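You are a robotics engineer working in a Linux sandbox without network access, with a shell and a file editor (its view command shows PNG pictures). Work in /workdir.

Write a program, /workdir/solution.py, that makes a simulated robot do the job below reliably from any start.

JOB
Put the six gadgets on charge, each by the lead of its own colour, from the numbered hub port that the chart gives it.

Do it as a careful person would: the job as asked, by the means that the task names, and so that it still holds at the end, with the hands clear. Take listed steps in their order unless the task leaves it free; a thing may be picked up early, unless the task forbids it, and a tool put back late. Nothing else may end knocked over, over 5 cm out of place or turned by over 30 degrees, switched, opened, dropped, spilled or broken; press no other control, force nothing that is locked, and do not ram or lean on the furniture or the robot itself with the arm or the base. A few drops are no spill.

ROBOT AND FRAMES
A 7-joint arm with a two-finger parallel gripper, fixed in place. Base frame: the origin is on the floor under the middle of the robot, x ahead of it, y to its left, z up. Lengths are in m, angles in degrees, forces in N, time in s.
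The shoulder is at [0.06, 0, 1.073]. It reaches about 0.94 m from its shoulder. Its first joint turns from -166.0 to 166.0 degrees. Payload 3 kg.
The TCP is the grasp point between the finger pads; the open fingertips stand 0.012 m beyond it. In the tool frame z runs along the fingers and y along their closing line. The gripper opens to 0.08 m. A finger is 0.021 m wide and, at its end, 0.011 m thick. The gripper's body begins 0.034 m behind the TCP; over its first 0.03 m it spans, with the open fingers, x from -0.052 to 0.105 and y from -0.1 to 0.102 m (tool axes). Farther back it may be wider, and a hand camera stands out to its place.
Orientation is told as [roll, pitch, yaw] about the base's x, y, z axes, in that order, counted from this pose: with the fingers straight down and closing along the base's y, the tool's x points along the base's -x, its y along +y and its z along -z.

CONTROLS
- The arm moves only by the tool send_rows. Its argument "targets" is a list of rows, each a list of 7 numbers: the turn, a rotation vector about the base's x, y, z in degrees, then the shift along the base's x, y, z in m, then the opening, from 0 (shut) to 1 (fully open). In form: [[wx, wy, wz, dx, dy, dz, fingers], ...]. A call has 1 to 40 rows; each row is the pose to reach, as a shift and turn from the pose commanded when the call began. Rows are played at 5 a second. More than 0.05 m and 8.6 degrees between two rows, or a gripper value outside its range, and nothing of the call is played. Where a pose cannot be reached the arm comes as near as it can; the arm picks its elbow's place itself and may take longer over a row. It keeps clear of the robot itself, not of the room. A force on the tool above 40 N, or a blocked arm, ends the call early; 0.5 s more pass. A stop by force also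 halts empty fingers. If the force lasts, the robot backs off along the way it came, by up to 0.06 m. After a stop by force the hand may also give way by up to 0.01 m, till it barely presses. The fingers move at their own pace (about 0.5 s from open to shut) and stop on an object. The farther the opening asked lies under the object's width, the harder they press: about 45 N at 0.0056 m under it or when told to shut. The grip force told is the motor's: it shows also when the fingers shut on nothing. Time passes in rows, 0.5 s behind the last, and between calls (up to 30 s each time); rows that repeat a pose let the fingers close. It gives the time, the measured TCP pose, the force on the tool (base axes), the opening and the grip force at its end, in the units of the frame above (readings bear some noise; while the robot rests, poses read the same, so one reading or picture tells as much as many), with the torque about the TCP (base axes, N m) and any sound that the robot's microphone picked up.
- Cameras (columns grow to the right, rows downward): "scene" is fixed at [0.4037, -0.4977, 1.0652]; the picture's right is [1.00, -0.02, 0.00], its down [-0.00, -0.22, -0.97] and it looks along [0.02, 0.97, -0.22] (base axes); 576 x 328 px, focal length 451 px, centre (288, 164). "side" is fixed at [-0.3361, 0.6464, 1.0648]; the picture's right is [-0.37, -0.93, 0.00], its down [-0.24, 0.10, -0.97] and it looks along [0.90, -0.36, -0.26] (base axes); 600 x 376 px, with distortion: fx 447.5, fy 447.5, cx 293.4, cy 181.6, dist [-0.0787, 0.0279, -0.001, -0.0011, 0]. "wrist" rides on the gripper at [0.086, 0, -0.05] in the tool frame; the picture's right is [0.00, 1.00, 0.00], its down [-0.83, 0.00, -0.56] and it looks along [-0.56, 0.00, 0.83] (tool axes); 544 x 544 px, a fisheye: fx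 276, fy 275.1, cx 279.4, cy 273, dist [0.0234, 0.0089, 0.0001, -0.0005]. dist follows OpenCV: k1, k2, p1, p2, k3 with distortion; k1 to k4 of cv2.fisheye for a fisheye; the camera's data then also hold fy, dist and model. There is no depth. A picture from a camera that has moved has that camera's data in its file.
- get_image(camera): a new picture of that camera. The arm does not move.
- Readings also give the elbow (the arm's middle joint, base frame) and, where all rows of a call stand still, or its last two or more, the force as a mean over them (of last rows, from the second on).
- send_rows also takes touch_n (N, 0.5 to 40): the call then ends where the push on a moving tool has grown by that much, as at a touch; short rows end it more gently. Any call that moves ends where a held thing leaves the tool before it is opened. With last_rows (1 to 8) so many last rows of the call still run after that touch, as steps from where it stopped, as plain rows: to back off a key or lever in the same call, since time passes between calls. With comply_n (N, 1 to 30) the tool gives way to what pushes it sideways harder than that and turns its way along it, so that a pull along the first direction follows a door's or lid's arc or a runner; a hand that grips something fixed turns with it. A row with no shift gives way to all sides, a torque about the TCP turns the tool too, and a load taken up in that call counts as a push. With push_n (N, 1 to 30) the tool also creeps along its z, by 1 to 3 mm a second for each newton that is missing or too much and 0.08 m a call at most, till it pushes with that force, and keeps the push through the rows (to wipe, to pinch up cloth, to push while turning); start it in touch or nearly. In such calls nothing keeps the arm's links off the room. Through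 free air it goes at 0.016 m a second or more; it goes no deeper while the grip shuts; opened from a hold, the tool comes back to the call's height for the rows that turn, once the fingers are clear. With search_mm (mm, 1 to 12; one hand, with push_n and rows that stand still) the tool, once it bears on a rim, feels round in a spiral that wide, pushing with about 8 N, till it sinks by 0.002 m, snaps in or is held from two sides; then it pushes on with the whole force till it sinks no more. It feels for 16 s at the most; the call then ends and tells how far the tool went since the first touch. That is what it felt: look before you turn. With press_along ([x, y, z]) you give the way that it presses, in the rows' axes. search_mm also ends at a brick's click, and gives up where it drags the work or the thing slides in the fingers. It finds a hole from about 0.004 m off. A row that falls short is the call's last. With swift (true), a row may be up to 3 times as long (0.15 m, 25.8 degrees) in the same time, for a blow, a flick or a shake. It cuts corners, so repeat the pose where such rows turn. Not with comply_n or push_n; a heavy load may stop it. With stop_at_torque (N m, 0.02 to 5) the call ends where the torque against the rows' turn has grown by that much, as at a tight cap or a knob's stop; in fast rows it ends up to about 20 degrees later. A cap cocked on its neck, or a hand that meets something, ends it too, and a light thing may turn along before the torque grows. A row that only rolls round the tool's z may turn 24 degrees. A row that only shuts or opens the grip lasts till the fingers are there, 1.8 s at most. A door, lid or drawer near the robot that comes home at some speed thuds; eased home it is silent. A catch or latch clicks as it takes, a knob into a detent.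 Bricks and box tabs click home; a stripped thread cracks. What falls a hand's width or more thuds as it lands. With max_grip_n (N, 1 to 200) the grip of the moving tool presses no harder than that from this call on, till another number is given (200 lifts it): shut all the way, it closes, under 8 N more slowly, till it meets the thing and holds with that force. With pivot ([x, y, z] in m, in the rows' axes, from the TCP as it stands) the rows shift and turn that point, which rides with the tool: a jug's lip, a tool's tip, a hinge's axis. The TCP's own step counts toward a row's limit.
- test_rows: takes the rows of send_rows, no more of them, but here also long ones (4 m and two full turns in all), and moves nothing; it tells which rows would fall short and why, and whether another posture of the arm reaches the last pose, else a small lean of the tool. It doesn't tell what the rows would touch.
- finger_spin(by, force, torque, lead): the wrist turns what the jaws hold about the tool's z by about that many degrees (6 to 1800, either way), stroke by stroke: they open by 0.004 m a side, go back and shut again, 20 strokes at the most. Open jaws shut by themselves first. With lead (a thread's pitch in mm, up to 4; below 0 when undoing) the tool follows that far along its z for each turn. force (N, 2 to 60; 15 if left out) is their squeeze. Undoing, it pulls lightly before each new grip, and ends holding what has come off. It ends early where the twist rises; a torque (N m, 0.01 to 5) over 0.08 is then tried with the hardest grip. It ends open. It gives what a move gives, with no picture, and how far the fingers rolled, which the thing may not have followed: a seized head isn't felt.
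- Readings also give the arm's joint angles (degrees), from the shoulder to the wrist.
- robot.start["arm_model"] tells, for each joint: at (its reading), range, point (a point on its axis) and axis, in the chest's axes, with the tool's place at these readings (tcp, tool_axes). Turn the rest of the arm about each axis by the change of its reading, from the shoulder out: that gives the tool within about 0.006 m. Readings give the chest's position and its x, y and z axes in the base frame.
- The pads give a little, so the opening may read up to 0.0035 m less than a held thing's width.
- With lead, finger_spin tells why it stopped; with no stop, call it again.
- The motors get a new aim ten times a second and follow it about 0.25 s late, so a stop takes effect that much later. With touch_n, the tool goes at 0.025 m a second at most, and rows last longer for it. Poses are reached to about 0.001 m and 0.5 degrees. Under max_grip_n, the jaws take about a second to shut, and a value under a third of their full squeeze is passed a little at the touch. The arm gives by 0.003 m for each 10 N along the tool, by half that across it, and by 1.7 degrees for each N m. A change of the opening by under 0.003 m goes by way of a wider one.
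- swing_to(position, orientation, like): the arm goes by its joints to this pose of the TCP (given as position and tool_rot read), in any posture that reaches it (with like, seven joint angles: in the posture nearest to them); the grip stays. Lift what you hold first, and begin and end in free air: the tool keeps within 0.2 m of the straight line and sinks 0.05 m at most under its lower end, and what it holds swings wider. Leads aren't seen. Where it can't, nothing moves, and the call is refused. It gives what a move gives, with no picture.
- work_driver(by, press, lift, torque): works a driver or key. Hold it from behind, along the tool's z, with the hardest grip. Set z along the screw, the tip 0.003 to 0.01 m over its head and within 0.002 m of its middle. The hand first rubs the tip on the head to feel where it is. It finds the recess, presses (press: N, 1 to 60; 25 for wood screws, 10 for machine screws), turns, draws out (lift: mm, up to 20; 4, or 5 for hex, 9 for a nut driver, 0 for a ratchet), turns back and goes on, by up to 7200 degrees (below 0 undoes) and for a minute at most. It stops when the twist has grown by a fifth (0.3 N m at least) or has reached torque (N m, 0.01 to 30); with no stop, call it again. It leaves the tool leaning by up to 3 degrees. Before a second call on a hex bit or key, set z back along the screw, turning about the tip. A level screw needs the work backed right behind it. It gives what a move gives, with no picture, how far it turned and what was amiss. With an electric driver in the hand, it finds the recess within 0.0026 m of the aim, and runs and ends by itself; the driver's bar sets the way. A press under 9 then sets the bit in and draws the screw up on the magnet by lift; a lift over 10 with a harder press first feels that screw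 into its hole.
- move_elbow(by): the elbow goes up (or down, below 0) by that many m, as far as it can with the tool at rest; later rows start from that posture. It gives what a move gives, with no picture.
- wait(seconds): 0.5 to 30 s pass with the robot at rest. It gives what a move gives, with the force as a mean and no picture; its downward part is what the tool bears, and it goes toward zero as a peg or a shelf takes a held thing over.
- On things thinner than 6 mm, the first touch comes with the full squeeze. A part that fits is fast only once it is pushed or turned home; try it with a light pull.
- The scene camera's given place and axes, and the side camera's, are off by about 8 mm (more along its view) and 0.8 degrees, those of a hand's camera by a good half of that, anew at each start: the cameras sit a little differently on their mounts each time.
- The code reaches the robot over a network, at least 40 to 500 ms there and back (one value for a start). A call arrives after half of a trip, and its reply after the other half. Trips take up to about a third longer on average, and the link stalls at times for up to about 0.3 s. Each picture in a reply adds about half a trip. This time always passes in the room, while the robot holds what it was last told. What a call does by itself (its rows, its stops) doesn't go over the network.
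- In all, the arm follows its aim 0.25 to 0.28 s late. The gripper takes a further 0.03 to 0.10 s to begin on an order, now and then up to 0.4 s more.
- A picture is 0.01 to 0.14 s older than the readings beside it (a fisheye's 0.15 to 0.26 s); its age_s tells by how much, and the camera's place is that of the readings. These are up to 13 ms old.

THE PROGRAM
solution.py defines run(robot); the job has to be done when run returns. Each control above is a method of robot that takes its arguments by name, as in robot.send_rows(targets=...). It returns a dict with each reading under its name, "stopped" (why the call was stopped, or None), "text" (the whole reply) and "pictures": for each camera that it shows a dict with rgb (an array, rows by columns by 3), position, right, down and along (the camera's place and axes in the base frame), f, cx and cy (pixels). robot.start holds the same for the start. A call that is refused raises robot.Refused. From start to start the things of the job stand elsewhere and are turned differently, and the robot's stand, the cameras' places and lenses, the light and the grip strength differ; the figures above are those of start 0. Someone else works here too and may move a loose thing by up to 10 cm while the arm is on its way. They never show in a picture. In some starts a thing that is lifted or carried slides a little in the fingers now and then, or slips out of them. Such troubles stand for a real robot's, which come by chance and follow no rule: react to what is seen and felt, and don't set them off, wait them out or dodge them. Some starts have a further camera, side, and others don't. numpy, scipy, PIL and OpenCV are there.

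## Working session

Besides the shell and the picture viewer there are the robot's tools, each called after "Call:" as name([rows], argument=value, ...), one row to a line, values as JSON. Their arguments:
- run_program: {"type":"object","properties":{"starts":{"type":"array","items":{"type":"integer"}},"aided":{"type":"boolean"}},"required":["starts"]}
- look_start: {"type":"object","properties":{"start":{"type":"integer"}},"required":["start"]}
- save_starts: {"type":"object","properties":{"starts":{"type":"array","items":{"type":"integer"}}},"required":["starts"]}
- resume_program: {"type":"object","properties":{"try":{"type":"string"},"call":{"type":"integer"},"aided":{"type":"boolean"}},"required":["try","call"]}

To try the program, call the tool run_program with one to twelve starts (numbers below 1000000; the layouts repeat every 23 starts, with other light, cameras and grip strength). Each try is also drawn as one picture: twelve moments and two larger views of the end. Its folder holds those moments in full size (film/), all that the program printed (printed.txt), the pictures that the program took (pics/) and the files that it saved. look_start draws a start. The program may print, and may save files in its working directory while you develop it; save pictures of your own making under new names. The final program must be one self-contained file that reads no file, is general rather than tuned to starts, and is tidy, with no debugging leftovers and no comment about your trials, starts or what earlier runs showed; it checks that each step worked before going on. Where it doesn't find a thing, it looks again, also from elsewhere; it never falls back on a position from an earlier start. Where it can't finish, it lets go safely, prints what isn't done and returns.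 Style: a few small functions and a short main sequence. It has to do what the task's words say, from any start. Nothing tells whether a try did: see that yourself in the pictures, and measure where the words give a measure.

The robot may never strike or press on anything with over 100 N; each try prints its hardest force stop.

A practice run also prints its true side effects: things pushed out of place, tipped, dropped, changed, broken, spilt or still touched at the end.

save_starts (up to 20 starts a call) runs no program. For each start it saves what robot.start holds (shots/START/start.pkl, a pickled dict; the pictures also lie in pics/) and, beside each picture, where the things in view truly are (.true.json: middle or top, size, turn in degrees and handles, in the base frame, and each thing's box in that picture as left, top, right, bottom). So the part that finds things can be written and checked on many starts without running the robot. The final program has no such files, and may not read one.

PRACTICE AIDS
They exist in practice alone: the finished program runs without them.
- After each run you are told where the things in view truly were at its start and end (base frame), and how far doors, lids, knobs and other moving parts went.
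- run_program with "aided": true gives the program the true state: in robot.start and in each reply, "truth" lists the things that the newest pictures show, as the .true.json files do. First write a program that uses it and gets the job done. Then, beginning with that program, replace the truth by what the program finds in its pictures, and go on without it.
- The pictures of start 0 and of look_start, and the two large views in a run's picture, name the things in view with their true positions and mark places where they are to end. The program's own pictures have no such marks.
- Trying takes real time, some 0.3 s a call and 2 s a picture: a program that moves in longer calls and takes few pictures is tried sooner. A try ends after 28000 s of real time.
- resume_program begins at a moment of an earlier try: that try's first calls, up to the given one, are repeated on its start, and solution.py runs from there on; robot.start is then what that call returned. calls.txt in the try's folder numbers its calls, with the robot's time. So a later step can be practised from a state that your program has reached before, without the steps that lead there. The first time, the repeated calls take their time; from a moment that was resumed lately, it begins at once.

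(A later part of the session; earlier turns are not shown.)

View /workdir/v/a.png

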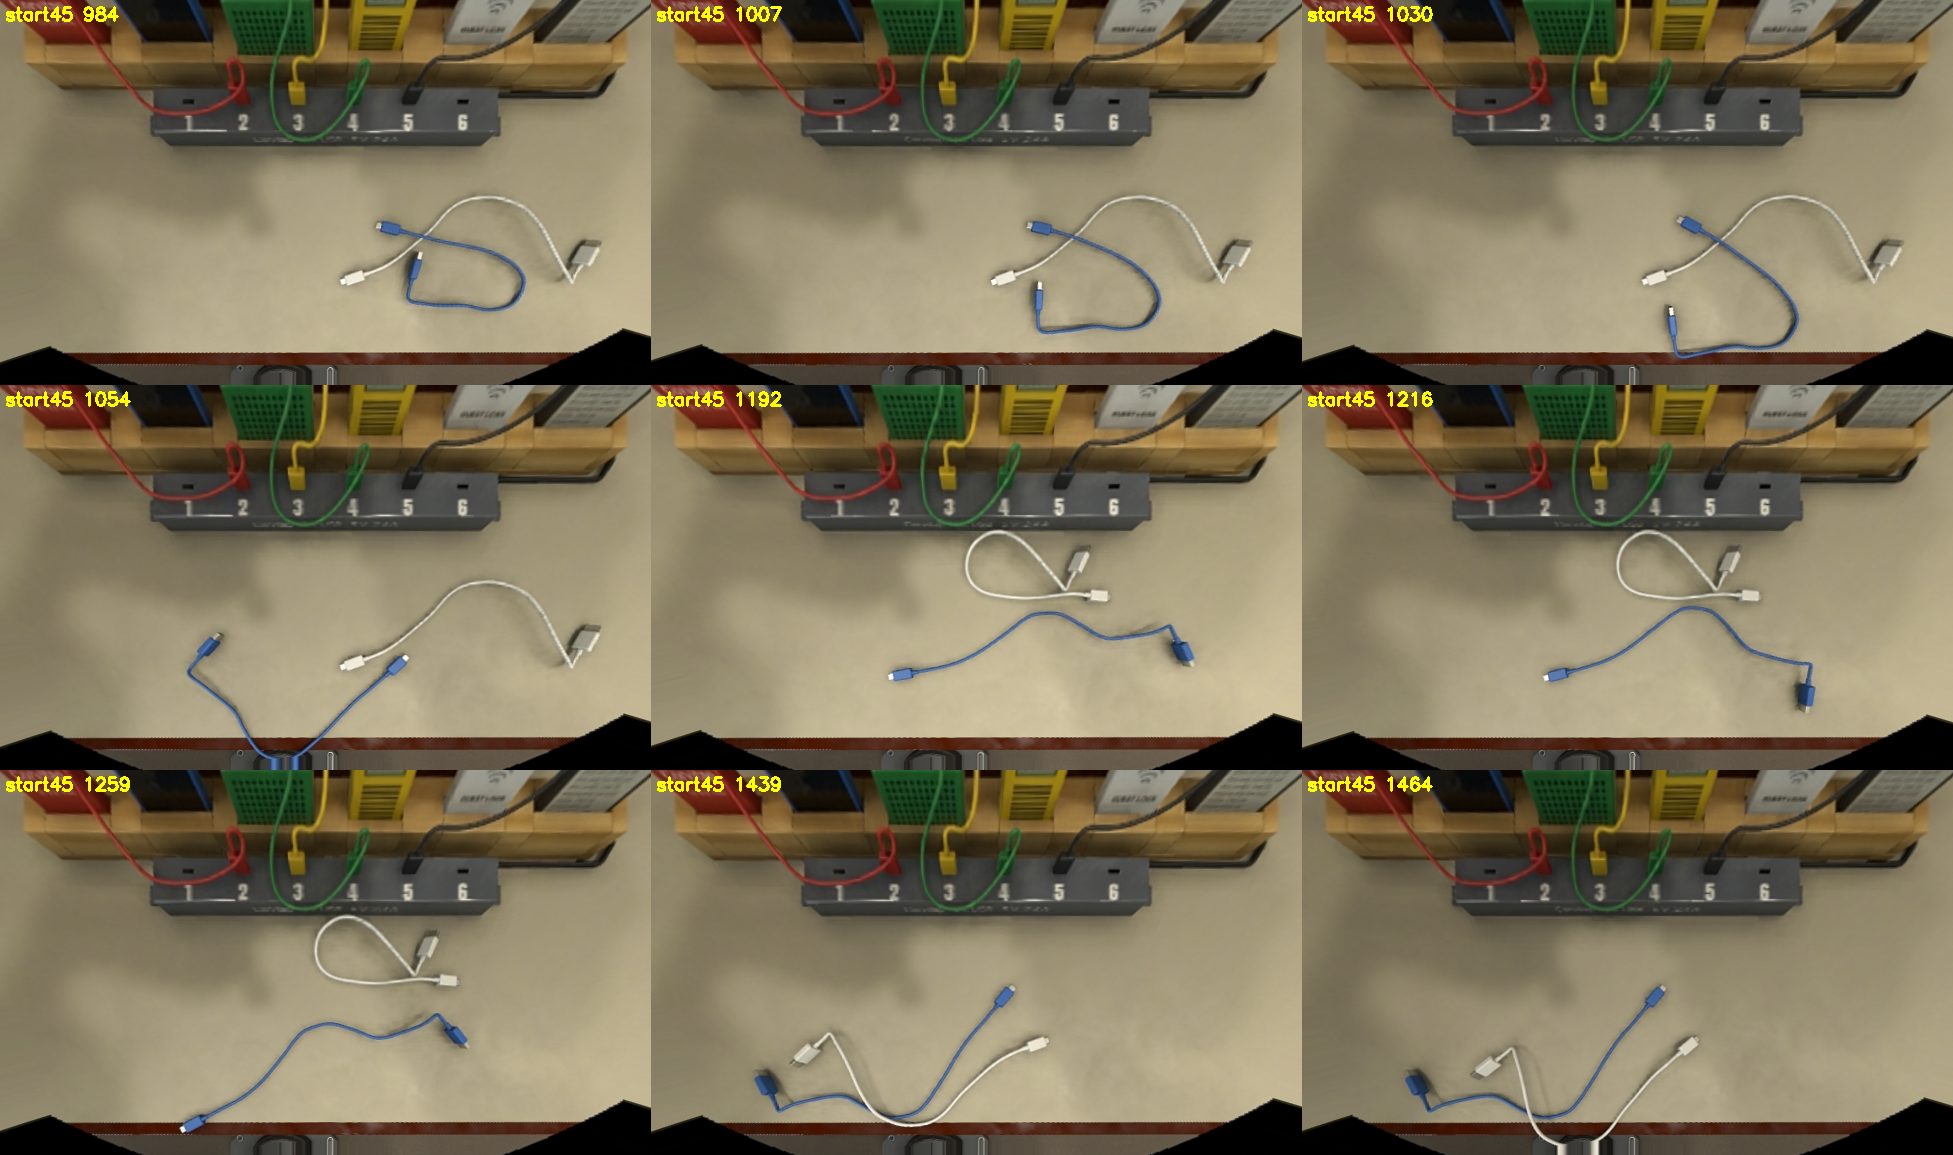

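```bash
cd /workdir; ls; cat mk.sh; wc -l src/*; cat src/a_geo.py src/b_view.py
```

```text
__pycache__
dev.py
devtools.py
drop.py
ev.py
ev2.py
exp.py
lg.py
lib.py
m2.py
mk.sh
mont.py
ovs.py
pics
runs
shots
show.py
solution.py
src
src_v1
start0
t1.py
t2.py
t3.py
t4.py
t5.py
t6.py
t7.py
t8.py
t9.py
v
#!/bin/bash
# ./mk.sh [experiment.py] -> development build; ./mk.sh final -> clean build
if [ "$1" = final ]; then cat src/[a-y]_*.py | grep -v '#D$' > solution.py; else cat src/[a-y]_*.py devtools.py $1 > solution.py; fi
python3 -m py_compile solution.py
   92 src/a_geo.py
   64 src/b_view.py
  269 src/c_station.py
  201 src/d_arm.py
  117 src/e_plugs.py
  440 src/f_job.py
 1183 total
"""Puts six gadgets on charge: each lead goes from the hub port on the chart to its gadget."""
import collections
import contextlib
import functools
import itertools
import time

import cv2
import numpy as np
from numpy.lib.stride_tricks import sliding_window_view
from scipy import ndimage
from scipy.linalg import block_diag
from scipy.optimize import least_squares, linear_sum_assignment
from scipy.spatial.transform import Rotation

UP = np.array([0.0, 0.0, 1.0])
DOWN_TOOL = np.diag([-1.0, 1.0, -1.0])
SHOULDER = np.array([0.06, 0.0, 1.073])
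PAINT = {"red": (175, 55, 52), "yellow": (225, 190, 55), "green": (62, 135, 75),
         "blue": (55, 97, 175), "white": (216, 216, 212), "black": (58, 58, 58)}
TABLE_PAINT = (200, 193, 165)
HUB_HEIGHT = 0.030
PORT_PITCH = 0.060
PORT_SIZE = (0.013, 0.0055)
SOCKET_SIZE = (0.009, 0.004)
HAND = np.array([(x, y, z) for x, half, z in [
    (-8, 22, 12), (8, 22, 12), (-10, 35, -12), (10, 35, -12), (-17, 100, -36), (17, 100, -36), (-30, 100, -65),
    (30, 100, -65), (-53, 35, -46), (-53, 35, -82), (94, 16, -50), (109, 16, -69), (-45, 30, -120), (-45, 30, -160),
    (-50, 30, -200), (-50, 30, -240), (-50, 30, -280), (0, 50, -200)] for y in np.linspace(-half, half, 9)]) / 1000
DEBUG = {}  #D


class Trouble(Exception):
    """A step did not work."""


# ---------------------------------------------------------------- geometry

def unit(vector):
    vector = np.asarray(vector, float)
    return vector / np.linalg.norm(vector, axis=-1, keepdims=True)


def turn(axis, degrees):
    return Rotation.from_rotvec(unit(axis) * np.radians(degrees)).as_matrix()


def matrix(rotvec):
    return Rotation.from_rotvec(rotvec).as_matrix()


def rotvec(rotation):
    return Rotation.from_matrix(rotation).as_rotvec()


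def heading(degrees):
    return np.array([np.cos(np.radians(degrees)), np.sin(np.radians(degrees)), 0.0])


def azimuth(vector):
    return np.degrees(np.arctan2(vector[1], vector[0]))


def grid(origin, axes, xs, ys):
    """Points of a plane, rows along ys and columns along xs."""
    return origin + xs[None, :, None] * axes[:, 0] + ys[:, None, None] * axes[:, 1]


def span(half, step):
    count = int(round(half / step))
    return np.arange(-count, count + 1) * step


def between(start, end, count):
    """Evenly spaced poses after start, up to end."""
    spin = rotvec(end[1] @ start[1].T)
    return [(start[0] + (end[0] - start[0]) * part, matrix(spin * part) @ start[1])
            for part in np.arange(1, count + 1) / count]


def unrolled(start, end, count):
    """Like between, but only the fingers' direction changes on the way; the roll is that of the end."""
    tilt = np.cross(end[1][:, 2], start[1][:, 2])
    angle = np.arctan2(np.linalg.norm(tilt), end[1][:, 2] @ start[1][:, 2])
    return between((start[0], matrix(tilt * angle / max(np.linalg.norm(tilt), 1e-9)) @ end[1]), end, count)


def tool_pose(reading):
    rotation = Rotation.from_euler("xyz", reading["tool_rot"], degrees=True).as_matrix()
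    return np.array(reading["position"], float), rotation @ DOWN_TOOL


# ---------------------------------------------------------------- pictures

class View:
    """A picture of the wrist camera; mount is its shared correction (shift, rotation vector)."""

    def __init__(self, picture, reading, mount):
        self.rgb = np.asarray(picture["rgb"], np.float32)
        self.light = self.rgb.mean(-1)
        self.place = np.array(picture["position"], float)
        self.axes = np.array([picture["right"], picture["down"], picture["along"]], float).T
        self.focal = np.array([picture["f"], picture.get("fy", picture["f"])])
        self.centre = np.array([picture["cx"], picture["cy"]])
        self.dist = picture["dist"]
        self.tcp, self.tool = tool_pose(reading)
        self.opening = reading["grip_width"]
        self.mount = mount

    def eye(self):
        return self.place + self.axes @ self.mount[:3]

    def pixels(self, points):
        local = (points - self.eye()) @ (self.axes @ matrix(self.mount[3:]))
        radius = np.hypot(local[..., 0], local[..., 1]) + 1e-12
        angle = np.arctan2(radius, local[..., 2])
        bent = angle * np.polyval([*self.dist[3::-1], 1.0], angle ** 2)
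        return self.centre + self.focal * local[..., :2] * (bent / radius)[..., None]

    def sample(self, points, image=None):
        """The picture's values (or those of an image made from it) at a 2D array of points."""
        at = self.pixels(points).astype(np.float32)
        return cv2.remap(self.rgb if image is None else image, at[..., 0], at[..., 1],
                         cv2.INTER_LINEAR, borderMode=cv2.BORDER_REPLICATE)

    def shows(self, points):
        """Which points lie in the picture and are not hidden by the hand."""
        at = self.pixels(points) - self.centre
        seen = (np.abs(at).max(-1) < 258) & (np.linalg.norm(at, axis=-1) < 305)
        eye = (self.eye() - self.tcp) @ self.tool
        ray = (points - self.tcp) @ self.tool - eye
        for face in (0.012, 0.004, -0.004, -0.012):
            part = (face - eye[0]) / np.minimum(ray[..., 0], -1e-9)
            y, z = np.abs(eye[1] + part * ray[..., 1]), eye[2] + part * ray[..., 2]
            finger = (z < 0.016) & (y > self.opening / 2 - 0.004) & (y < self.opening / 2 + 0.026 - 0.6 * z)
            seen &= ~((part < 1) & (finger | (z < -0.030)))
        return seen


def tones(rgb):
    """Log brightness, redness and blueness."""
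    log = np.log(rgb + 6.0)
    return np.stack([log.mean(-1), log[..., 0] - log[..., 1], log[..., 2] - log[..., 1]], -1)


def peak(score):
    """The highest point of a 2D score as fractional (row, column), and its value."""
    top = np.array(np.unravel_index(np.argmax(score), score.shape))
    at = top.astype(float)
    for axis, step in enumerate(np.eye(2, dtype=int)):
        if 0 < top[axis] < score.shape[axis] - 1:
            before, middle, after = (score[tuple(top + k * step)] for k in (-1, 0, 1))
            at[axis] += 0.5 * (before - after) / min(before - 2 * middle + after, -1e-9)
    return at, score[tuple(top)]
```

```bash
cd /workdir; cat src/c_station.py src/d_arm.py
```

```text
# ---------------------------------------------------------------- hub, gadgets and chart

def facing(away):
    """Axes of the work: to the right, away from the robot, up."""
    away = unit([away[0], away[1], 0.0])
    return np.array([np.cross(away, UP), away, UP]).T


def digit_rows(flat, step, shortest, longest):
    """Rows of six light marks on a dark ground: (clearness, first, last) in pixels, best first."""
    size = int(longest / 11 / step) | 1
    marks = cv2.morphologyEx(flat, cv2.MORPH_TOPHAT, np.ones((size, size), np.uint8))
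    marks = cv2.GaussianBlur(marks, (0, 0), size / 8)
    spots = np.argwhere((marks == ndimage.maximum_filter(marks, size)) & (marks > 0.15))
    first, last = (spots[k] for k in np.triu_indices(len(spots), 1))
    length = np.linalg.norm(last - first, axis=1) * step
    first, last = (end[(length > shortest) & (length < longest)] for end in (first, last))
    line = first[:, None] + (last - first)[:, None] * np.linspace(0, 1, 11)[:, None]
    values = ndimage.map_coordinates(marks, line.transpose(2, 0, 1), order=1)
    clearness = values[:, ::2].min(1) - values[:, 1::2].max(1)
    return [(clearness[k], first[k], last[k]) for k in np.argsort(-clearness) if clearness[k] > 0.08]


def hub_likeness(view, origin, axes):
    """How well the picture agrees with a grey, numbered hub at origin and a wooden rack behind it."""
    us, vs = span(0.24, 0.003), span(0.08, 0.003)
    u, v = np.meshgrid(us, vs)
    expected = np.zeros(u.shape + (2,), np.float32)
    expected[v > 0.02] = (-0.6, -0.6)
    expected[(np.abs(u) < 0.187) & (np.abs(v + 0.015) < 0.03)] = (-0.8, 0.6)
    expected[(np.abs(u) < 0.18) & (np.abs(u % PORT_PITCH - 0.03) < 0.006) & (np.abs(v + 0.022) < 0.009)] = (0.3, 0.3)
    shown = tones(view.sample(grid(origin, axes, us, vs))) @ np.float32([[1, 0], [0, -1], [0, 1]])
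    return cv2.matchTemplate(shown, cv2.blur(expected, (3, 3)), cv2.TM_CCOEFF_NORMED)[0, 0]


def spot_hub(view, top=0.77, step=0.002):
    """The middle of the port row and the axes of the work, from the hub's numbers; or None."""
    points = grid(np.append(view.tcp[:2], top), np.eye(3), span(0.7, step), span(0.7, step))
    flat = np.where(view.shows(points), view.sample(points, tones(view.rgb))[..., 0], 6).astype(np.float32)
    best, found = 0.55, None
    for _, first, last in digit_rows(flat, step, 4.5 * PORT_PITCH, 5.5 * PORT_PITCH)[:12]:
        first, last = points[tuple(first)], points[tuple(last)]
        middle, away = (first + last) / 2, np.cross(UP, last - first)
        axes = facing(away * np.sign(away @ (middle - SHOULDER)))
        likeness = hub_likeness(view, middle + 0.022 * axes[:, 1], axes)
        DEBUG.setdefault('like',[]).append(round(float(likeness),2))  #D
        if likeness > best:
            best, found = likeness, (middle + 0.022 * axes[:, 1], axes)
    return found


def slot_score(view, middle, axes, reach, size, step=0.0005):
    """How much a level patch round middle looks like a dark slot with a light rim, point by point."""
    u, v = np.meshgrid(span(size[0] / 2 + 0.003, step), span(size[1] / 2 + 0.0025, step))
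    edge = np.maximum(np.abs(u) - size[0] / 2, np.abs(v) - size[1] / 2)
    patterns = [cv2.GaussianBlur(np.select([edge < 0, edge < 0.001], [-1, rim]).astype(np.float32), (0, 0), 0.0006 / step)
                for rim in (0.3, 2.5)]
    us, vs = (span(half + step * (count // 2), step) for half, count in zip(reach, edge.shape[::-1]))
    patch = view.sample(grid(middle, axes, us, vs), view.light)
    patch += 3.0 * (np.indices(patch.shape).sum(0) % 2).astype(np.float32)
    points = grid(middle, axes, span(reach[0], step), span(reach[1], step))
    score = np.max([cv2.matchTemplate(patch, pattern, cv2.TM_CCOEFF_NORMED) for pattern in patterns], 0)
    return np.where(view.shows(points), score, 0), points


def best_slot(view, score, points):
    """The pixel of the clearest slot in a score, or None."""
    at, value = peak(score)
    if value < 0.6 or min(at) == 0 or min(np.array(score.shape) - 1 - at) == 0:
        return None
    return view.pixels(np.array([ndimage.map_coordinates(points[..., k], at[:, None], order=1)[0] for k in range(3)]))


def port_places(origin, axes):
    return origin + np.outer((np.arange(6) - 2.5) * PORT_PITCH, axes[:, 0])


def port_sightings(view, origin, axes, reach):
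    """(view, port, pixel) of the ports; the row as a whole is sought within reach first."""
    ports = port_places(origin, axes)
    scores = [slot_score(view, port, axes, (reach, reach), PORT_SIZE) for port in ports]
    together = sum(ndimage.maximum_filter(score, 11) for score, _ in scores)
    shift = grid(0, axes, span(reach, 0.0005), span(reach, 0.0005))[np.unravel_index(
        np.argmax(cv2.blur(together.astype(np.float32), (7, 7))), together.shape)]
    window = (0.005 + reach / 3, 0.005)
    pixels = [best_slot(view, *slot_score(view, port + shift, axes, window, PORT_SIZE)) for port in ports]
    return [(view, number, pixel) for number, pixel in enumerate(pixels) if pixel is not None]


def calibrate(views, origin, axes):
    """Fits the hub's place and the camera's mount to the ports as they show in the views."""
    mount, guess = views[0].mount, np.concatenate([origin, [azimuth(axes[:, 1])], views[0].mount])

    def errors(values):
        mount[:] = values[4:]
        ports = port_places(values[:3], facing(heading(values[3])))
        return np.concatenate([view.pixels(ports[number]) - pixel for view, number, pixel in seen]
                              + [mount / np.repeat([0.02, 0.02], 3)])

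    for reach in (0.022, 0.006, 0.003):
        seen = [entry for view in views for entry in port_sightings(view, origin, axes, reach)]
        if len(seen) < 2 * len(views):
            raise Trouble("the hub's ports do not show")
        guess = least_squares(errors, guess, loss="cauchy", f_scale=1.5 if reach > 0.01 else 0.7, x_scale="jac").x
        origin, axes = guess[:3], facing(heading(guess[3]))
    sightings = np.bincount([number for _, number, _ in seen], minlength=6)
    if sightings.min() < 1 or sightings.mean() < 3 or np.median(np.abs(errors(guess))) > 1.0:
        raise Trouble("the hub's ports do not fit together")
    DEBUG.update(err=errors(guess),seen=seen)  #D
    return origin, axes


def triangulate(sightings, guess):
    """The point that shows at the given (view, pixel)s, and its worst error in pixels."""
    fit = least_squares(lambda point: np.concatenate([view.pixels(point) - pixel for view, pixel in sightings]),
                        guess, x_scale=0.001)
    return fit.x, np.abs(fit.fun).max()


def socket_candidates(views, origin, axes, step=0.001):
    """Places behind the hub where several views agree on a slot, clearest first."""
    middle, maps = origin + axes @ [0, 0.06, 0.085], []
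    for view in views:
        score, _ = slot_score(view, middle, axes, (0.38, 0.06), SOCKET_SIZE, step / 2)
        maps.append((ndimage.maximum_filter(score, 3).astype(np.float32), (view.eye() - middle) @ axes))
    heights, us, vs = span(0.06, step), span(0.34, step), span(0.03, step)
    votes = np.zeros((len(heights), len(vs), len(us)), np.float32)
    for layer, height in zip(votes, heights):
        scores = []
        for score, eye in maps:
            scale = eye[2] / (eye[2] - height)
            warp = np.array([[2 * scale, 0, ((us[0] - eye[0]) * scale + eye[0] + 0.38) * 2 / step],
                             [0, 2 * scale, ((vs[0] - eye[1]) * scale + eye[1] + 0.06) * 2 / step]])
            scores.append(cv2.warpAffine(score, warp, layer.shape[::-1], flags=cv2.WARP_INVERSE_MAP + cv2.INTER_LINEAR))
        layer[:] = np.sort(scores, 0)[-2] + 0.1 * np.mean(scores, 0)
    tops = np.argwhere((votes == ndimage.maximum_filter(votes, 13)) & (votes > 0.55))
    tops = sorted(tops, key=lambda top: -votes[tuple(top)])
    DEBUG['votes']=[votes[tuple(top)] for top in tops]  #D
    return [middle + axes @ [us[column], vs[row], heights[layer]] for layer, row, column in tops]


def measure_socket(views, guess, axes):
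    """The socket's place and the colour of the top round it, or None."""
    seen = [(view, best_slot(view, *slot_score(view, guess, axes, (0.003, 0.003), SOCKET_SIZE))) for view in views]
    seen = [(view, pixel) for view, pixel in seen if pixel is not None and unit(view.eye() - guess)[2] > 0.55]
    if len(seen) < 2:
        return None
    place, error = triangulate(seen, guess)
    beside = grid(place, axes, np.array([-16, -13, -10, 10, 13, 16]) / 1000, span(0.002, 0.002))
    nearest = max((view for view, _ in seen), key=lambda view: unit(view.eye() - place)[2])
    DEBUG['e']=(error,len(seen))  #D
    return (place, np.median(nearest.sample(beside), (0, 1))) if error < 1.0 else None


def name_colours(samples):
    """Names six colour samples, each colour once, whatever the light: (mismatch, names)."""
    found, known = tones(np.array(samples)), tones(np.array(list(PAINT.values()), float))
    gap = ((found - found.mean(0))[:, None] - (known - known.mean(0))) * [0.6, 1, 1]
    cost = np.linalg.norm(gap, axis=-1)
    rows, columns = linear_sum_assignment(cost)
    return cost[rows, columns].max(), [list(PAINT)[column] for column in columns]


def find_sockets(views, origin, axes):
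    """The socket of each gadget by its colour."""
    found = [measure_socket(views, guess, axes) for guess in socket_candidates(views, origin, axes)[:14]]
    found = [entry for entry in found if entry]
    row, kept = np.median([place @ axes[:, 1] for place, _ in found[:5]] or [0]), []
    for place, colour in found:
        if abs(place @ axes[:, 1] - row) < 0.008 and all(abs((place - other) @ axes[:, 0]) > 0.05 for other, _ in kept):
            kept.append((place, colour))
    mismatch, names = name_colours([colour for _, colour in kept[:6]]) if len(kept) >= 6 else (1, [])
    DEBUG['sock']=mismatch  #D
    if mismatch > 0.6:
        raise Trouble("the gadgets' sockets do not all show")
    return {name: place for name, (place, _) in zip(names, kept)}


def read_chart(views, origin, axes, step=0.001):
    """The port (0 to 5) of each colour, from the lines that end over the chart's numbers."""
    sheet, readings = axes @ turn([1, 0, 0], 60), []
    points = grid(origin + axes @ [0, 0.146, 0.1], sheet, span(0.22, step), span(0.06, step))
    for view in views:
        flat = np.where(view.shows(points), view.sample(points, tones(view.rgb))[..., 0], 6).astype(np.float32)
        for _, first, last in digit_rows(flat, step, 0.19, 0.30)[:3]:
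            ends = sorted((points[tuple(first)], points[tuple(last)]), key=lambda end: end @ axes[:, 0])
            for shift in grid(0, sheet, span(0.005, 0.001), span(0.018, 0.003) + 0.034).reshape(-1, 3):
                stubs = np.linspace(*ends, 6)[None] + shift
                if view.shows(stubs).all():
                    readings.append(name_colours(view.sample(stubs)[0]))
    mismatch, names = min(readings, default=(1, []))
    DEBUG['chart']=mismatch  #D
    if mismatch > 0.5:
        raise Trouble("the chart cannot be read")
    return {name: port for port, name in enumerate(names)}


class Station:
    """Where the hub, the sockets and the table are, and which port each colour gets."""

    def __init__(self, arm):
        self.bias = collections.defaultdict(lambda: np.zeros(3))
        for aside in (0, 0.03, -0.03, 0.05):
            try:
                self.survey(arm, aside)
                return
            except Trouble as trouble:
                print(f"Looking again: {trouble}")
        raise Trouble("the hub, the gadgets and the chart cannot be made out")

    def survey(self, arm, aside):
        """Measures everything from six views; aside shifts the places that they are taken from."""
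        arm.mount[:] = 0
        top, axes = self.search(arm, aside)
        arm.travel(top + axes @ [aside, -0.11, 0.22], leaning(axes[:, 1], 0, -1))
        views = [arm.look()]
        top, axes = spot_hub(views[0]) or (top, axes)
        for place, tool in [((aside, -0.07, 0.13), leaning(-axes[:, 1], 25))] + [
                ((u + aside, -0.02, 0.18), leaning(axes[:, 1], 40)) for u in (0.24, 0.09, -0.09, -0.24)]:
            arm.travel(top + axes @ place, tool)
            views.append(arm.look())
        top, self.axes = calibrate(views, top, axes)
        self.origin, self.ports = top - HUB_HEIGHT * UP, port_places(top, self.axes)
        self.right, self.away = self.axes[:, 0], self.axes[:, 1]
        self.sockets = find_sockets(views[2:], top, self.axes)
        self.chart = read_chart(views, top, self.axes)
        self.front = self.table_front(views[0])

    @staticmethod
    def search(arm, aside):
        """Looks round for the hub."""
        for bearing in (20, -20, 60, -60, 0, 40):
            arm.travel(SHOULDER + (0.08 - aside) * UP + (0.38 + aside) * heading(bearing), leaning(heading(bearing), 0, -1))
            found = spot_hub(arm.look())
            if found:
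                return found
        raise Trouble("the hub is nowhere to be seen")

    def table_front(self, view):
        """Where the light table top ends towards the robot, as far as the view shows it."""
        vs = span(0.1, 0.001) - 0.25
        points = grid(self.origin, self.axes, span(0.2, 0.005), vs)
        light = np.median(view.sample(points, view.light) * view.shows(points), 1)
        return vs[light < 0.7 * np.median(light[-80:])].max(initial=vs[0])

    def at(self, u, v, height):
        return self.origin + self.axes @ [u, v, height]

    def local(self, points):
        return (points - self.origin) @ self.axes

    def hides(self, eye, points):
        """Which points are hidden from the eye by the hub or the rack, or lie behind them."""
        eye, points = self.local(eye), self.local(points)
        hidden = np.zeros(points.shape[:-1], bool)
        for part in (0, 0.5, 1):
            u, v, _ = np.moveaxis(points + (eye - points) * part * 0.028 / (eye[2] - 0.005), -1, 0)
            hidden |= (np.abs(u) < 0.19) & (v > -0.036) | (np.abs(u) < 0.33) & (v > 0.022) | (v > 0.1)
            hidden |= (np.abs(u) < 0.207) & (np.abs(v + 0.008) < 0.014)
        return hidden

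    def clearance(self, place, tool):
        """The least gap between the hand and the hub, its plugs, the rack, the gadgets and the chart."""
        boxes = [(0, 0.19, -0.035, 0.017, HUB_HEIGHT), (0, 0.16, -0.008, 0.008, 0.062),
                 (0, 0.33, 0.022, 0.11, 0.03), (0, 0.26, 0.12, 1, 1)]
        boxes += [(u, 0.055, v - 0.02, v + 0.02, top + 0.03) for u, v, top in self.local(np.array([*self.sockets.values()]))]
        middle, half, front, back, top = np.array(boxes).T[..., None]
        u, v, height = self.local(place + HAND @ tool.T).T
        return np.max([np.abs(u - middle) - half, front - v, v - back, height - top], 0).min()
# ---------------------------------------------------------------- the arm

class Joints:
    """The arm's kinematics and a planner for postures that keep off the joint limits."""

    def __init__(self, start):
        model, chest = start["arm_model"], np.array(start["chest axes"]).T
        self.zero = np.array(model["at"])
        self.low, self.high = np.array(model["range"]).T
        self.points = np.array(model["point"]) @ chest.T + start["chest position"]
        self.axes = unit(np.array(model["axis"]) @ chest.T)
        self.tcp = chest @ model["tcp"] + start["chest position"]
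        self.tool = matrix(rotvec(chest @ np.array(model["tool_axes"]).T))

    def forward(self, path):
        """Tool places, tool axes and Jacobians per degree for an array of postures."""
        spins = matrix((self.axes * np.radians(path - self.zero)[..., None]).reshape(-1, 3)).reshape(-1, 7, 3, 3)
        total, shift = np.tile(np.eye(3), (len(path), 1, 1)), 0
        points, axes = np.zeros((2, len(path), 7, 3))
        for k in range(7):
            points[:, k], axes[:, k] = total @ self.points[k] + shift, total @ self.axes[k]
            total = total @ spins[:, k]
            shift = points[:, k] - total @ self.points[k]
        places = total @ self.tcp + shift
        jacobians = np.concatenate([np.cross(axes, places[:, None] - points), axes], -1)
        return places, total @ self.tool, np.radians(jacobians.transpose(0, 2, 1))

    def misfit(self, path, poses, weights, loose):
        """Residuals (pose error and strain) and their Jacobians; the loose poses may have any roll."""
        places, tools, jacobians = self.forward(path)
        wanted = np.array([tool for _, tool in poses])
        errors = np.hstack([places - [place for place, _ in poses], rotvec(tools @ wanted.transpose(0, 2, 1))])
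        fingers = tools[loose, :, 2]
        errors[loose, 3:] = np.cross(wanted[loose, :, 2], fingers)
        jacobians[loose, 3:] -= fingers[:, :, None] * (fingers[:, None] @ jacobians[loose, 3:])
        weights = np.outer(weights, np.repeat([100.0, 8.0], 3))
        below, above = 4 * np.exp((self.low - path) / 12), 4 * np.exp((path - self.high) / 12)
        return (np.hstack([errors * weights, below + above, path[:, 2:3] / 80]),
                np.hstack([jacobians * weights[..., None], (above - below)[..., None] * np.eye(7) / 12,
                           np.tile(np.eye(7)[2] / 80, (len(path), 1, 1))]))

    def relax(self, poses, path, start=None, firmness=1.0, loose=slice(0)):
        """Improves a path of postures through the poses, the last of them exactly: (cost, path)."""
        path, count = np.array(path, float), len(poses)
        steps = (np.eye(7 * count) - np.eye(7 * count, k=-7)) / 25 * (start is not None)
        weights = np.append(np.full(count - 1, firmness), 20)
        change = np.inf
        for _ in range(30):
            moves = steps @ (path - (0 if start is None else start)).ravel()
            errors, jacobians = self.misfit(path, poses, weights, loose)
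            if np.abs(change).max() < 0.2:
                break
            slope = steps.T @ moves + np.einsum("nij,ni->nj", jacobians, errors).ravel()
            curve = steps.T @ steps + block_diag(*(jacobians.transpose(0, 2, 1) @ jacobians + 2e-4 * np.eye(7)))
            change = -np.linalg.solve(curve, slope).reshape(count, 7)
            path += change * min(1, 20 / np.abs(change).max())
        return moves @ moves + np.sum(errors ** 2), path

    def postures(self, pose):
        """Distinct postures that reach the pose, as (strain, angles), easiest first."""
        found = []
        for forearm in (0, -120, 120):
            seed = np.array([azimuth(pose[0] - SHOULDER), 20, 0, 120, forearm, 30, -45.0])
            tool = self.forward(seed[None])[1][0]
            roll = np.degrees(np.arctan2(tool[:, 1] @ pose[1][:, 0], tool[:, 0] @ pose[1][:, 0]))
            roll *= np.sign(self.axes[6] @ self.tool[:, 2])
            for wrist in {np.clip(roll + k, -150, 150) for k in (-360, 0, 360) if abs(roll + k) < 240}:
                cost, path = self.relax([pose], [seed + wrist * np.eye(7)[6]])
                if cost < 12 and all(np.abs(path[0] - other).max() > 25 for _, other in found):
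                    found.append((cost, path[0]))
        return sorted(found, key=lambda entry: entry[0])

    def plan(self, start, poses, loose=slice(0)):
        """The easiest path of postures from start through the poses: (cost, path)."""
        parts, paths = np.arange(1, len(poses) + 1)[:, None] / len(poses), []
        for strain, goal in self.postures(poses[-1]):
            path = start + (goal - start) * parts
            for firmness in (0.1, 1.0):
                cost, path = self.relax(poses, path, start, firmness, loose)
            paths.append((cost + 3 * strain, path))
        if not paths:
            raise Trouble("a pose is out of reach")
        return min(paths, key=lambda entry: entry[0])

    def winding(self, angles):
        """-1 to 1: where the wrist's roll stands in its range."""
        return (2 * angles[6] - self.low[6] - self.high[6]) / (self.high[6] - self.low[6])

    def can_follow(self, start, poses):
        """Whether the arm gets through the poses without turning the hand the long way round."""
        try:
            path = self.plan(start, poses)[1]
        except Trouble:
            return False
        halfway = (np.vstack([start, path[:-1]]) + path) / 2
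        tools = self.forward(np.vstack([halfway, path]))[1]
        return all(np.linalg.norm(rotvec(tool @ wanted.T)) < 0.7 for tool, (_, wanted) in zip(tools, poses * 2))

    def shortcuts(self, start, path, slack):
        """Drops the postures that a straight swing of the joints passes closely anyway."""
        def close(passed):
            direct = start + (passed[-1] - start) * np.arange(1, len(passed) + 1)[:, None] / len(passed)
            (places, tools, _), (direct_places, direct_tools, _) = self.forward(passed), self.forward(direct)
            gap = max(np.abs(places - direct_places).max(), 0.15 * np.abs(tools - direct_tools)[..., 2].max())
            return len(passed) == 1 or gap < slack and np.abs(passed[-1] - start)[4:].sum() < 100
        kept = []
        while len(path):
            far = max(k for k in range(len(path)) if close(path[:k + 1]))
            start, path = path[far], path[far + 1:]
            kept.append(start)
        return kept


class Arm:
    """The robot's controls in terms of tool poses."""

    def __init__(self, robot):
        self.robot, self.joints = robot, Joints(robot.start)
        self.grip, self.mount = 1.0, np.zeros(6)
        self.held, self.heard = None, collections.Counter()
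        self.note(robot.start)

    def note(self, reading):
        self.reading = reading
        self.place, self.tool = tool_pose(reading)
        self.angles = np.array(reading["joint angles"])
        self.heard.update((reading.get("heard") or "").replace(",", " ").split())
        return reading

    def rows(self, poses, **options):
        rows = [[*np.degrees(rotvec(tool @ self.tool.T)), *(place - self.place), self.grip] for place, tool in poses]
        try:
            return self.note(self.robot.send_rows(targets=np.array(rows).tolist(), **options))
        except self.robot.Refused as refusal:
            raise Trouble(f"a move was refused ({refusal})") from refusal

    def line(self, place, tool=None, step=0.04, **options):
        """Goes straight to a pose. Only with touch_n may the move end early."""
        goal = (np.asarray(place), self.tool if tool is None else tool)
        count = max(np.linalg.norm(goal[0] - self.place) / step, np.linalg.norm(rotvec(goal[1] @ self.tool.T)) / 0.14)
        poses = between((self.place, self.tool), goal, int(count) + 1)
        for first in range(0, len(poses), 40):
            if self.rows(poses[first:first + 40], **options)["stopped"]:
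                break
        if not (options.get("touch_n") and self.reading["stopped"]):
            self.confirm(goal)
        return self.reading

    def confirm(self, goal):
        if self.reading["stopped"]:
            raise Trouble(f"the arm was stopped ({self.reading['stopped']})")
        if np.linalg.norm(goal[0] - self.place) > 0.008 or np.linalg.norm(rotvec(goal[1] @ self.tool.T)) > 0.06:
            raise Trouble("the arm fell short")

    def swing(self, angles, goal=None, splits=2):
        place, tool = goal or (part[0] for part in self.joints.forward(angles[None])[:2])
        angles_xyz = Rotation.from_matrix(tool @ DOWN_TOOL.T).as_euler("xyz", degrees=True)
        try:
            self.note(self.robot.swing_to(position=place.tolist(), orientation=angles_xyz.tolist(), like=angles.tolist()))
        except self.robot.Refused:
            if splits:
                self.swing((self.angles + angles) / 2, None, splits - 1)
                self.swing(angles, goal, splits - 1)
            else:
                self.line(place, tool)
        self.confirm((place, tool))

    def follow(self, poses, loose=slice(0), slack=0.025):
        """Passes near the poses and ends at the last, in postures that keep off the joint limits."""
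        _, path = self.joints.plan(self.angles, poses, loose)
        *hops, last = self.joints.shortcuts(self.angles, path, slack)
        for angles in hops:
            self.swing(angles)
        self.swing(last, poses[-1])

    def travel(self, place, tool):
        """Goes through free air with an empty hand, turning the wrist whichever way is easier."""
        self.follow(unrolled((self.place, self.tool), (place, tool), 6), loose=slice(5))

    def fingers(self, grip, **options):
        self.grip = grip
        return self.rows([(self.place, self.tool)], **options)

    def holds(self):
        return self.grip == 0 and self.reading["grip_width"] > 0.006

    def release(self):
        self.fingers(0.33)

    def look(self):
        time.sleep(0.25)
        return View(self.robot.get_image(camera="wrist")["pictures"]["wrist"], self.reading, self.mount)


def leaning(pointing, lean, side=1):
    """Tool axes with the fingers tilted by lean towards a level direction; side 1 puts the camera on that side."""
    sin, cos = np.sin(np.radians(lean)), np.cos(np.radians(lean))
    x, z = side * (cos * pointing + sin * UP), sin * pointing - cos * UP
    return np.array([x, np.cross(z, x), z]).T
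```

```bash
cd /workdir; cat src/e_plugs.py
```

```text
# ---------------------------------------------------------------- leads and plugs

def ramp(values, low, high):
    return np.clip((values - low) / (high - low), 0, 1)


def likeness(tone, glare, colour):
    """0 to 1: how much a tone, taken against the table's, is that of a lead; glare marks overexposed points."""
    light, red, blue = tone[..., 0], tone[..., 1], tone[..., 2]
    neutral = np.clip(3 - np.hypot(red + 0.03, blue - 0.12) / 0.12, 0, 1)
    cool = ramp(blue - red + 0.3 * np.clip(light - 0.15, 0, 1), 0.03, 0.11)
    if colour == "black":
        return np.maximum(cool * ramp(light, -0.22, -0.38), ramp(light, -0.5, -0.9)) * neutral
    if colour == "white":
        return np.maximum(cool * ramp(light, -0.35, -0.15), glare * ramp(light, 0.04, 0.1)) * neutral
    hue = (tones(np.array(PAINT[colour], float)) - tones(np.array(TABLE_PAINT, float)))[1:]
    along, across = red * hue[0] + blue * hue[1], np.abs(red * hue[1] - blue * hue[0])
    return np.clip((along - across) / (hue @ hue) * 2 - 0.25, 0, 1).astype(np.float32)


@functools.lru_cache(None)
def plug_pattern(width, step):
    """Weights that add up to 1 over a plug's body with its cable behind it and nothing round it."""
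    x, y = np.meshgrid(span(0.028, step), np.abs(span(0.017, step)))
    half, end = width / 2 + 1e-6, 0.0124
    parts = [((np.abs(x) < end) & (y < half - 0.002), 0.3),
             ((np.abs(x) < end) & (y < half) & (y >= half - 0.002), 0.35),
             ((np.abs(np.abs(x) - end + 0.0015) < 0.0015) & (y < half), 0.15),
             ((x < -end) & (x > -end - 0.012) & (y < 0.002), 0.2),
             ((np.abs(x) < end) & (y >= half) & (y < half + 0.003), -0.5),
             ((x > end) & (x < end + 0.003) & (y > half - 0.002) & (y < half + 0.002), -0.05),
             ((x < -end) & (x > -end - 0.003) & (y > 0.0028) & (y < half + 0.0012), -0.12),
             ((x > end + 0.011) & (y < 0.004), -0.3),
             ((x < -end) & (x > -end - 0.012) & (y > 0.004) & (y < half + 0.003), -0.23)]
    return sum(zone * weight / zone.sum() for zone, weight in parts).astype(np.float32)


class Plug:
    """The middle of a plug's body, the level way it points, its width as seen and how well it matched."""

    def __init__(self, middle, pointing, width, score):
        self.middle, self.pointing, self.width, self.score = middle, pointing, width, score


class Patch:
    """A view laid flat on the table round middle, with how much each point looks like each lead."""

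    def __init__(self, view, station, middle, reach, step):
        self.axes, self.step, self.eye = station.axes, step, view.eye()
        self.points = grid(np.append(middle[:2], station.origin[2] + 0.004), self.axes,
                           span(reach[0], step), span(reach[1], step))
        self.seen = view.shows(self.points) & ~station.hides(self.eye, self.points)
        rgb = view.sample(self.points)
        tone, ground = tones(rgb), self.seen & (station.local(self.points)[..., 1] > station.front + 0.002)
        plain = np.where(ground[..., None], tone, np.median(tone[ground], 0) if ground.any() else 0)
        scale, offset = np.float32([45, 250, 250]), np.float32([0, 128, 160])
        plain = cv2.medianBlur(np.clip(plain * scale + offset + 0.5, 0, 255).astype(np.uint8), int(0.055 / step) | 1)
        tone, glare = tone - (plain - offset) / scale, ramp(rgb.min(-1), 228, 244)
        self.like = {colour: likeness(tone, glare, colour) * ground for colour in PAINT}
        for colour in ("white", "black"):
            self.like[colour] *= 1 - ndimage.maximum_filter(self.like["blue"], int(0.006 / step) | 1)
        self.like["white"] *= 1 - np.clip(2 * ndimage.maximum_filter(self.like["black"], int(0.004 / step) | 1) - 1, 0, 1)
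        self.rgb=rgb  #D

    def sample(self, image, points):
        at = ((points - self.points[0, 0]) @ self.axes / self.step).astype(np.float32)
        return cv2.remap(image.astype(np.float32), at[..., 0], at[..., 1], cv2.INTER_LINEAR)

    def match(self, colour, middle, bearings, widths, reach, step):
        """The plug that fits best round middle."""
        best, slant = Plug(middle, UP, 0, -1), (middle - self.eye) / (self.eye - middle)[2]
        for bearing in bearings:
            axes = np.array([heading(bearing), heading(bearing + 90)]).T
            shown = self.sample(self.like[colour], grid(middle, axes, span(0.028 + reach, step), span(0.017 + reach, step)))
            patterns = np.array([plug_pattern(round(width + 0.005 * abs(slant @ axes[:, 1]), 3), step) for width in widths])
            scores = np.tensordot(patterns, sliding_window_view(shown, patterns.shape[1:]), [(1, 2), (2, 3)])
            index = np.argmax(scores.max((1, 2)))
            at, score = peak(scores[index])
            if score > best.score:
                best = Plug(middle + axes @ (at[::-1] * step - reach), axes[:, 0], widths[index], score)
        return best

    def plugs(self, colour):
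        """The plugs of a colour, clearest first."""
        like, size = self.like[colour].astype(np.float32), int(0.011 / self.step) | 1
        bulk = cv2.GaussianBlur(like, (0, 0), 0.0033 / self.step)
        tops = np.argwhere((bulk == ndimage.maximum_filter(bulk, size)) & (bulk > 0.45))
        seeds, found = [], []
        for top in sorted(map(tuple, tops), key=lambda top: -bulk[top]):
            if len(seeds) < 10 and all(np.linalg.norm(self.points[top] - seed) > 0.008 for seed in seeds):
                seeds.append(self.points[top])
        for seed in seeds:
            plug = self.match(colour, seed, range(0, 360, 12), (0.007, 0.010, 0.013, 0.016), 0.008, 0.001)
            found.append(self.match(colour, plug.middle, azimuth(plug.pointing) + span(8, 2),
                                    np.arange(4, 19) / 1000, 0.002, 0.0005))
        found = sorted((plug for plug in found if plug.score > 0.4 and plug.width > 0.0045), key=lambda plug: -plug.score)
        return [plug for k, plug in enumerate(found)
                if all(np.linalg.norm(plug.middle - other.middle) > 0.012 for other in found[:k])]

    def clutter(self, colour, middle, pointing):
        """0 to 1: how much of other leads lies under and beside a plug at this place."""
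        along, across = span(0.04, 0.002) - 0.015, span(0.022, 0.002)
        points = grid(middle, np.array([pointing, np.cross(UP, pointing)]).T, along, across)
        others = np.max([self.sample(like, points) for name, like in self.like.items() if name != colour], 0)
        weights = np.outer(np.exp(-(across / 0.016) ** 2), np.exp(-((along + 0.005) / 0.035) ** 2))
        return min(1.0, 6 * np.sum(np.clip(2 * others - 0.6, 0, 1) * weights) / weights.sum())

    def burdens(self):
        """For each colour, how clearly other leads lie across its lead."""
        crossing = np.zeros((6, 6))
        for row, like in enumerate(self.like.values()):
            bridged = 0
            for gap in (half * heading(bearing) / self.step for half in (0.006, 0.01) for bearing in range(0, 180, 15)):
                ends = [np.roll(like, np.round(k * gap[:2]).astype(int), (0, 1)) for k in (-1.5, -1, 1, 1.5)]
                bridged = np.maximum(bridged, np.min(ends, 0))
            crossing[row] = [np.clip(np.minimum(bridged, other) - 2 * like - 0.3, 0, 1).sum() for other in self.like.values()]
        return dict(zip(self.like, np.clip(crossing - crossing.T - 1, 0, 3).sum(1)))
```

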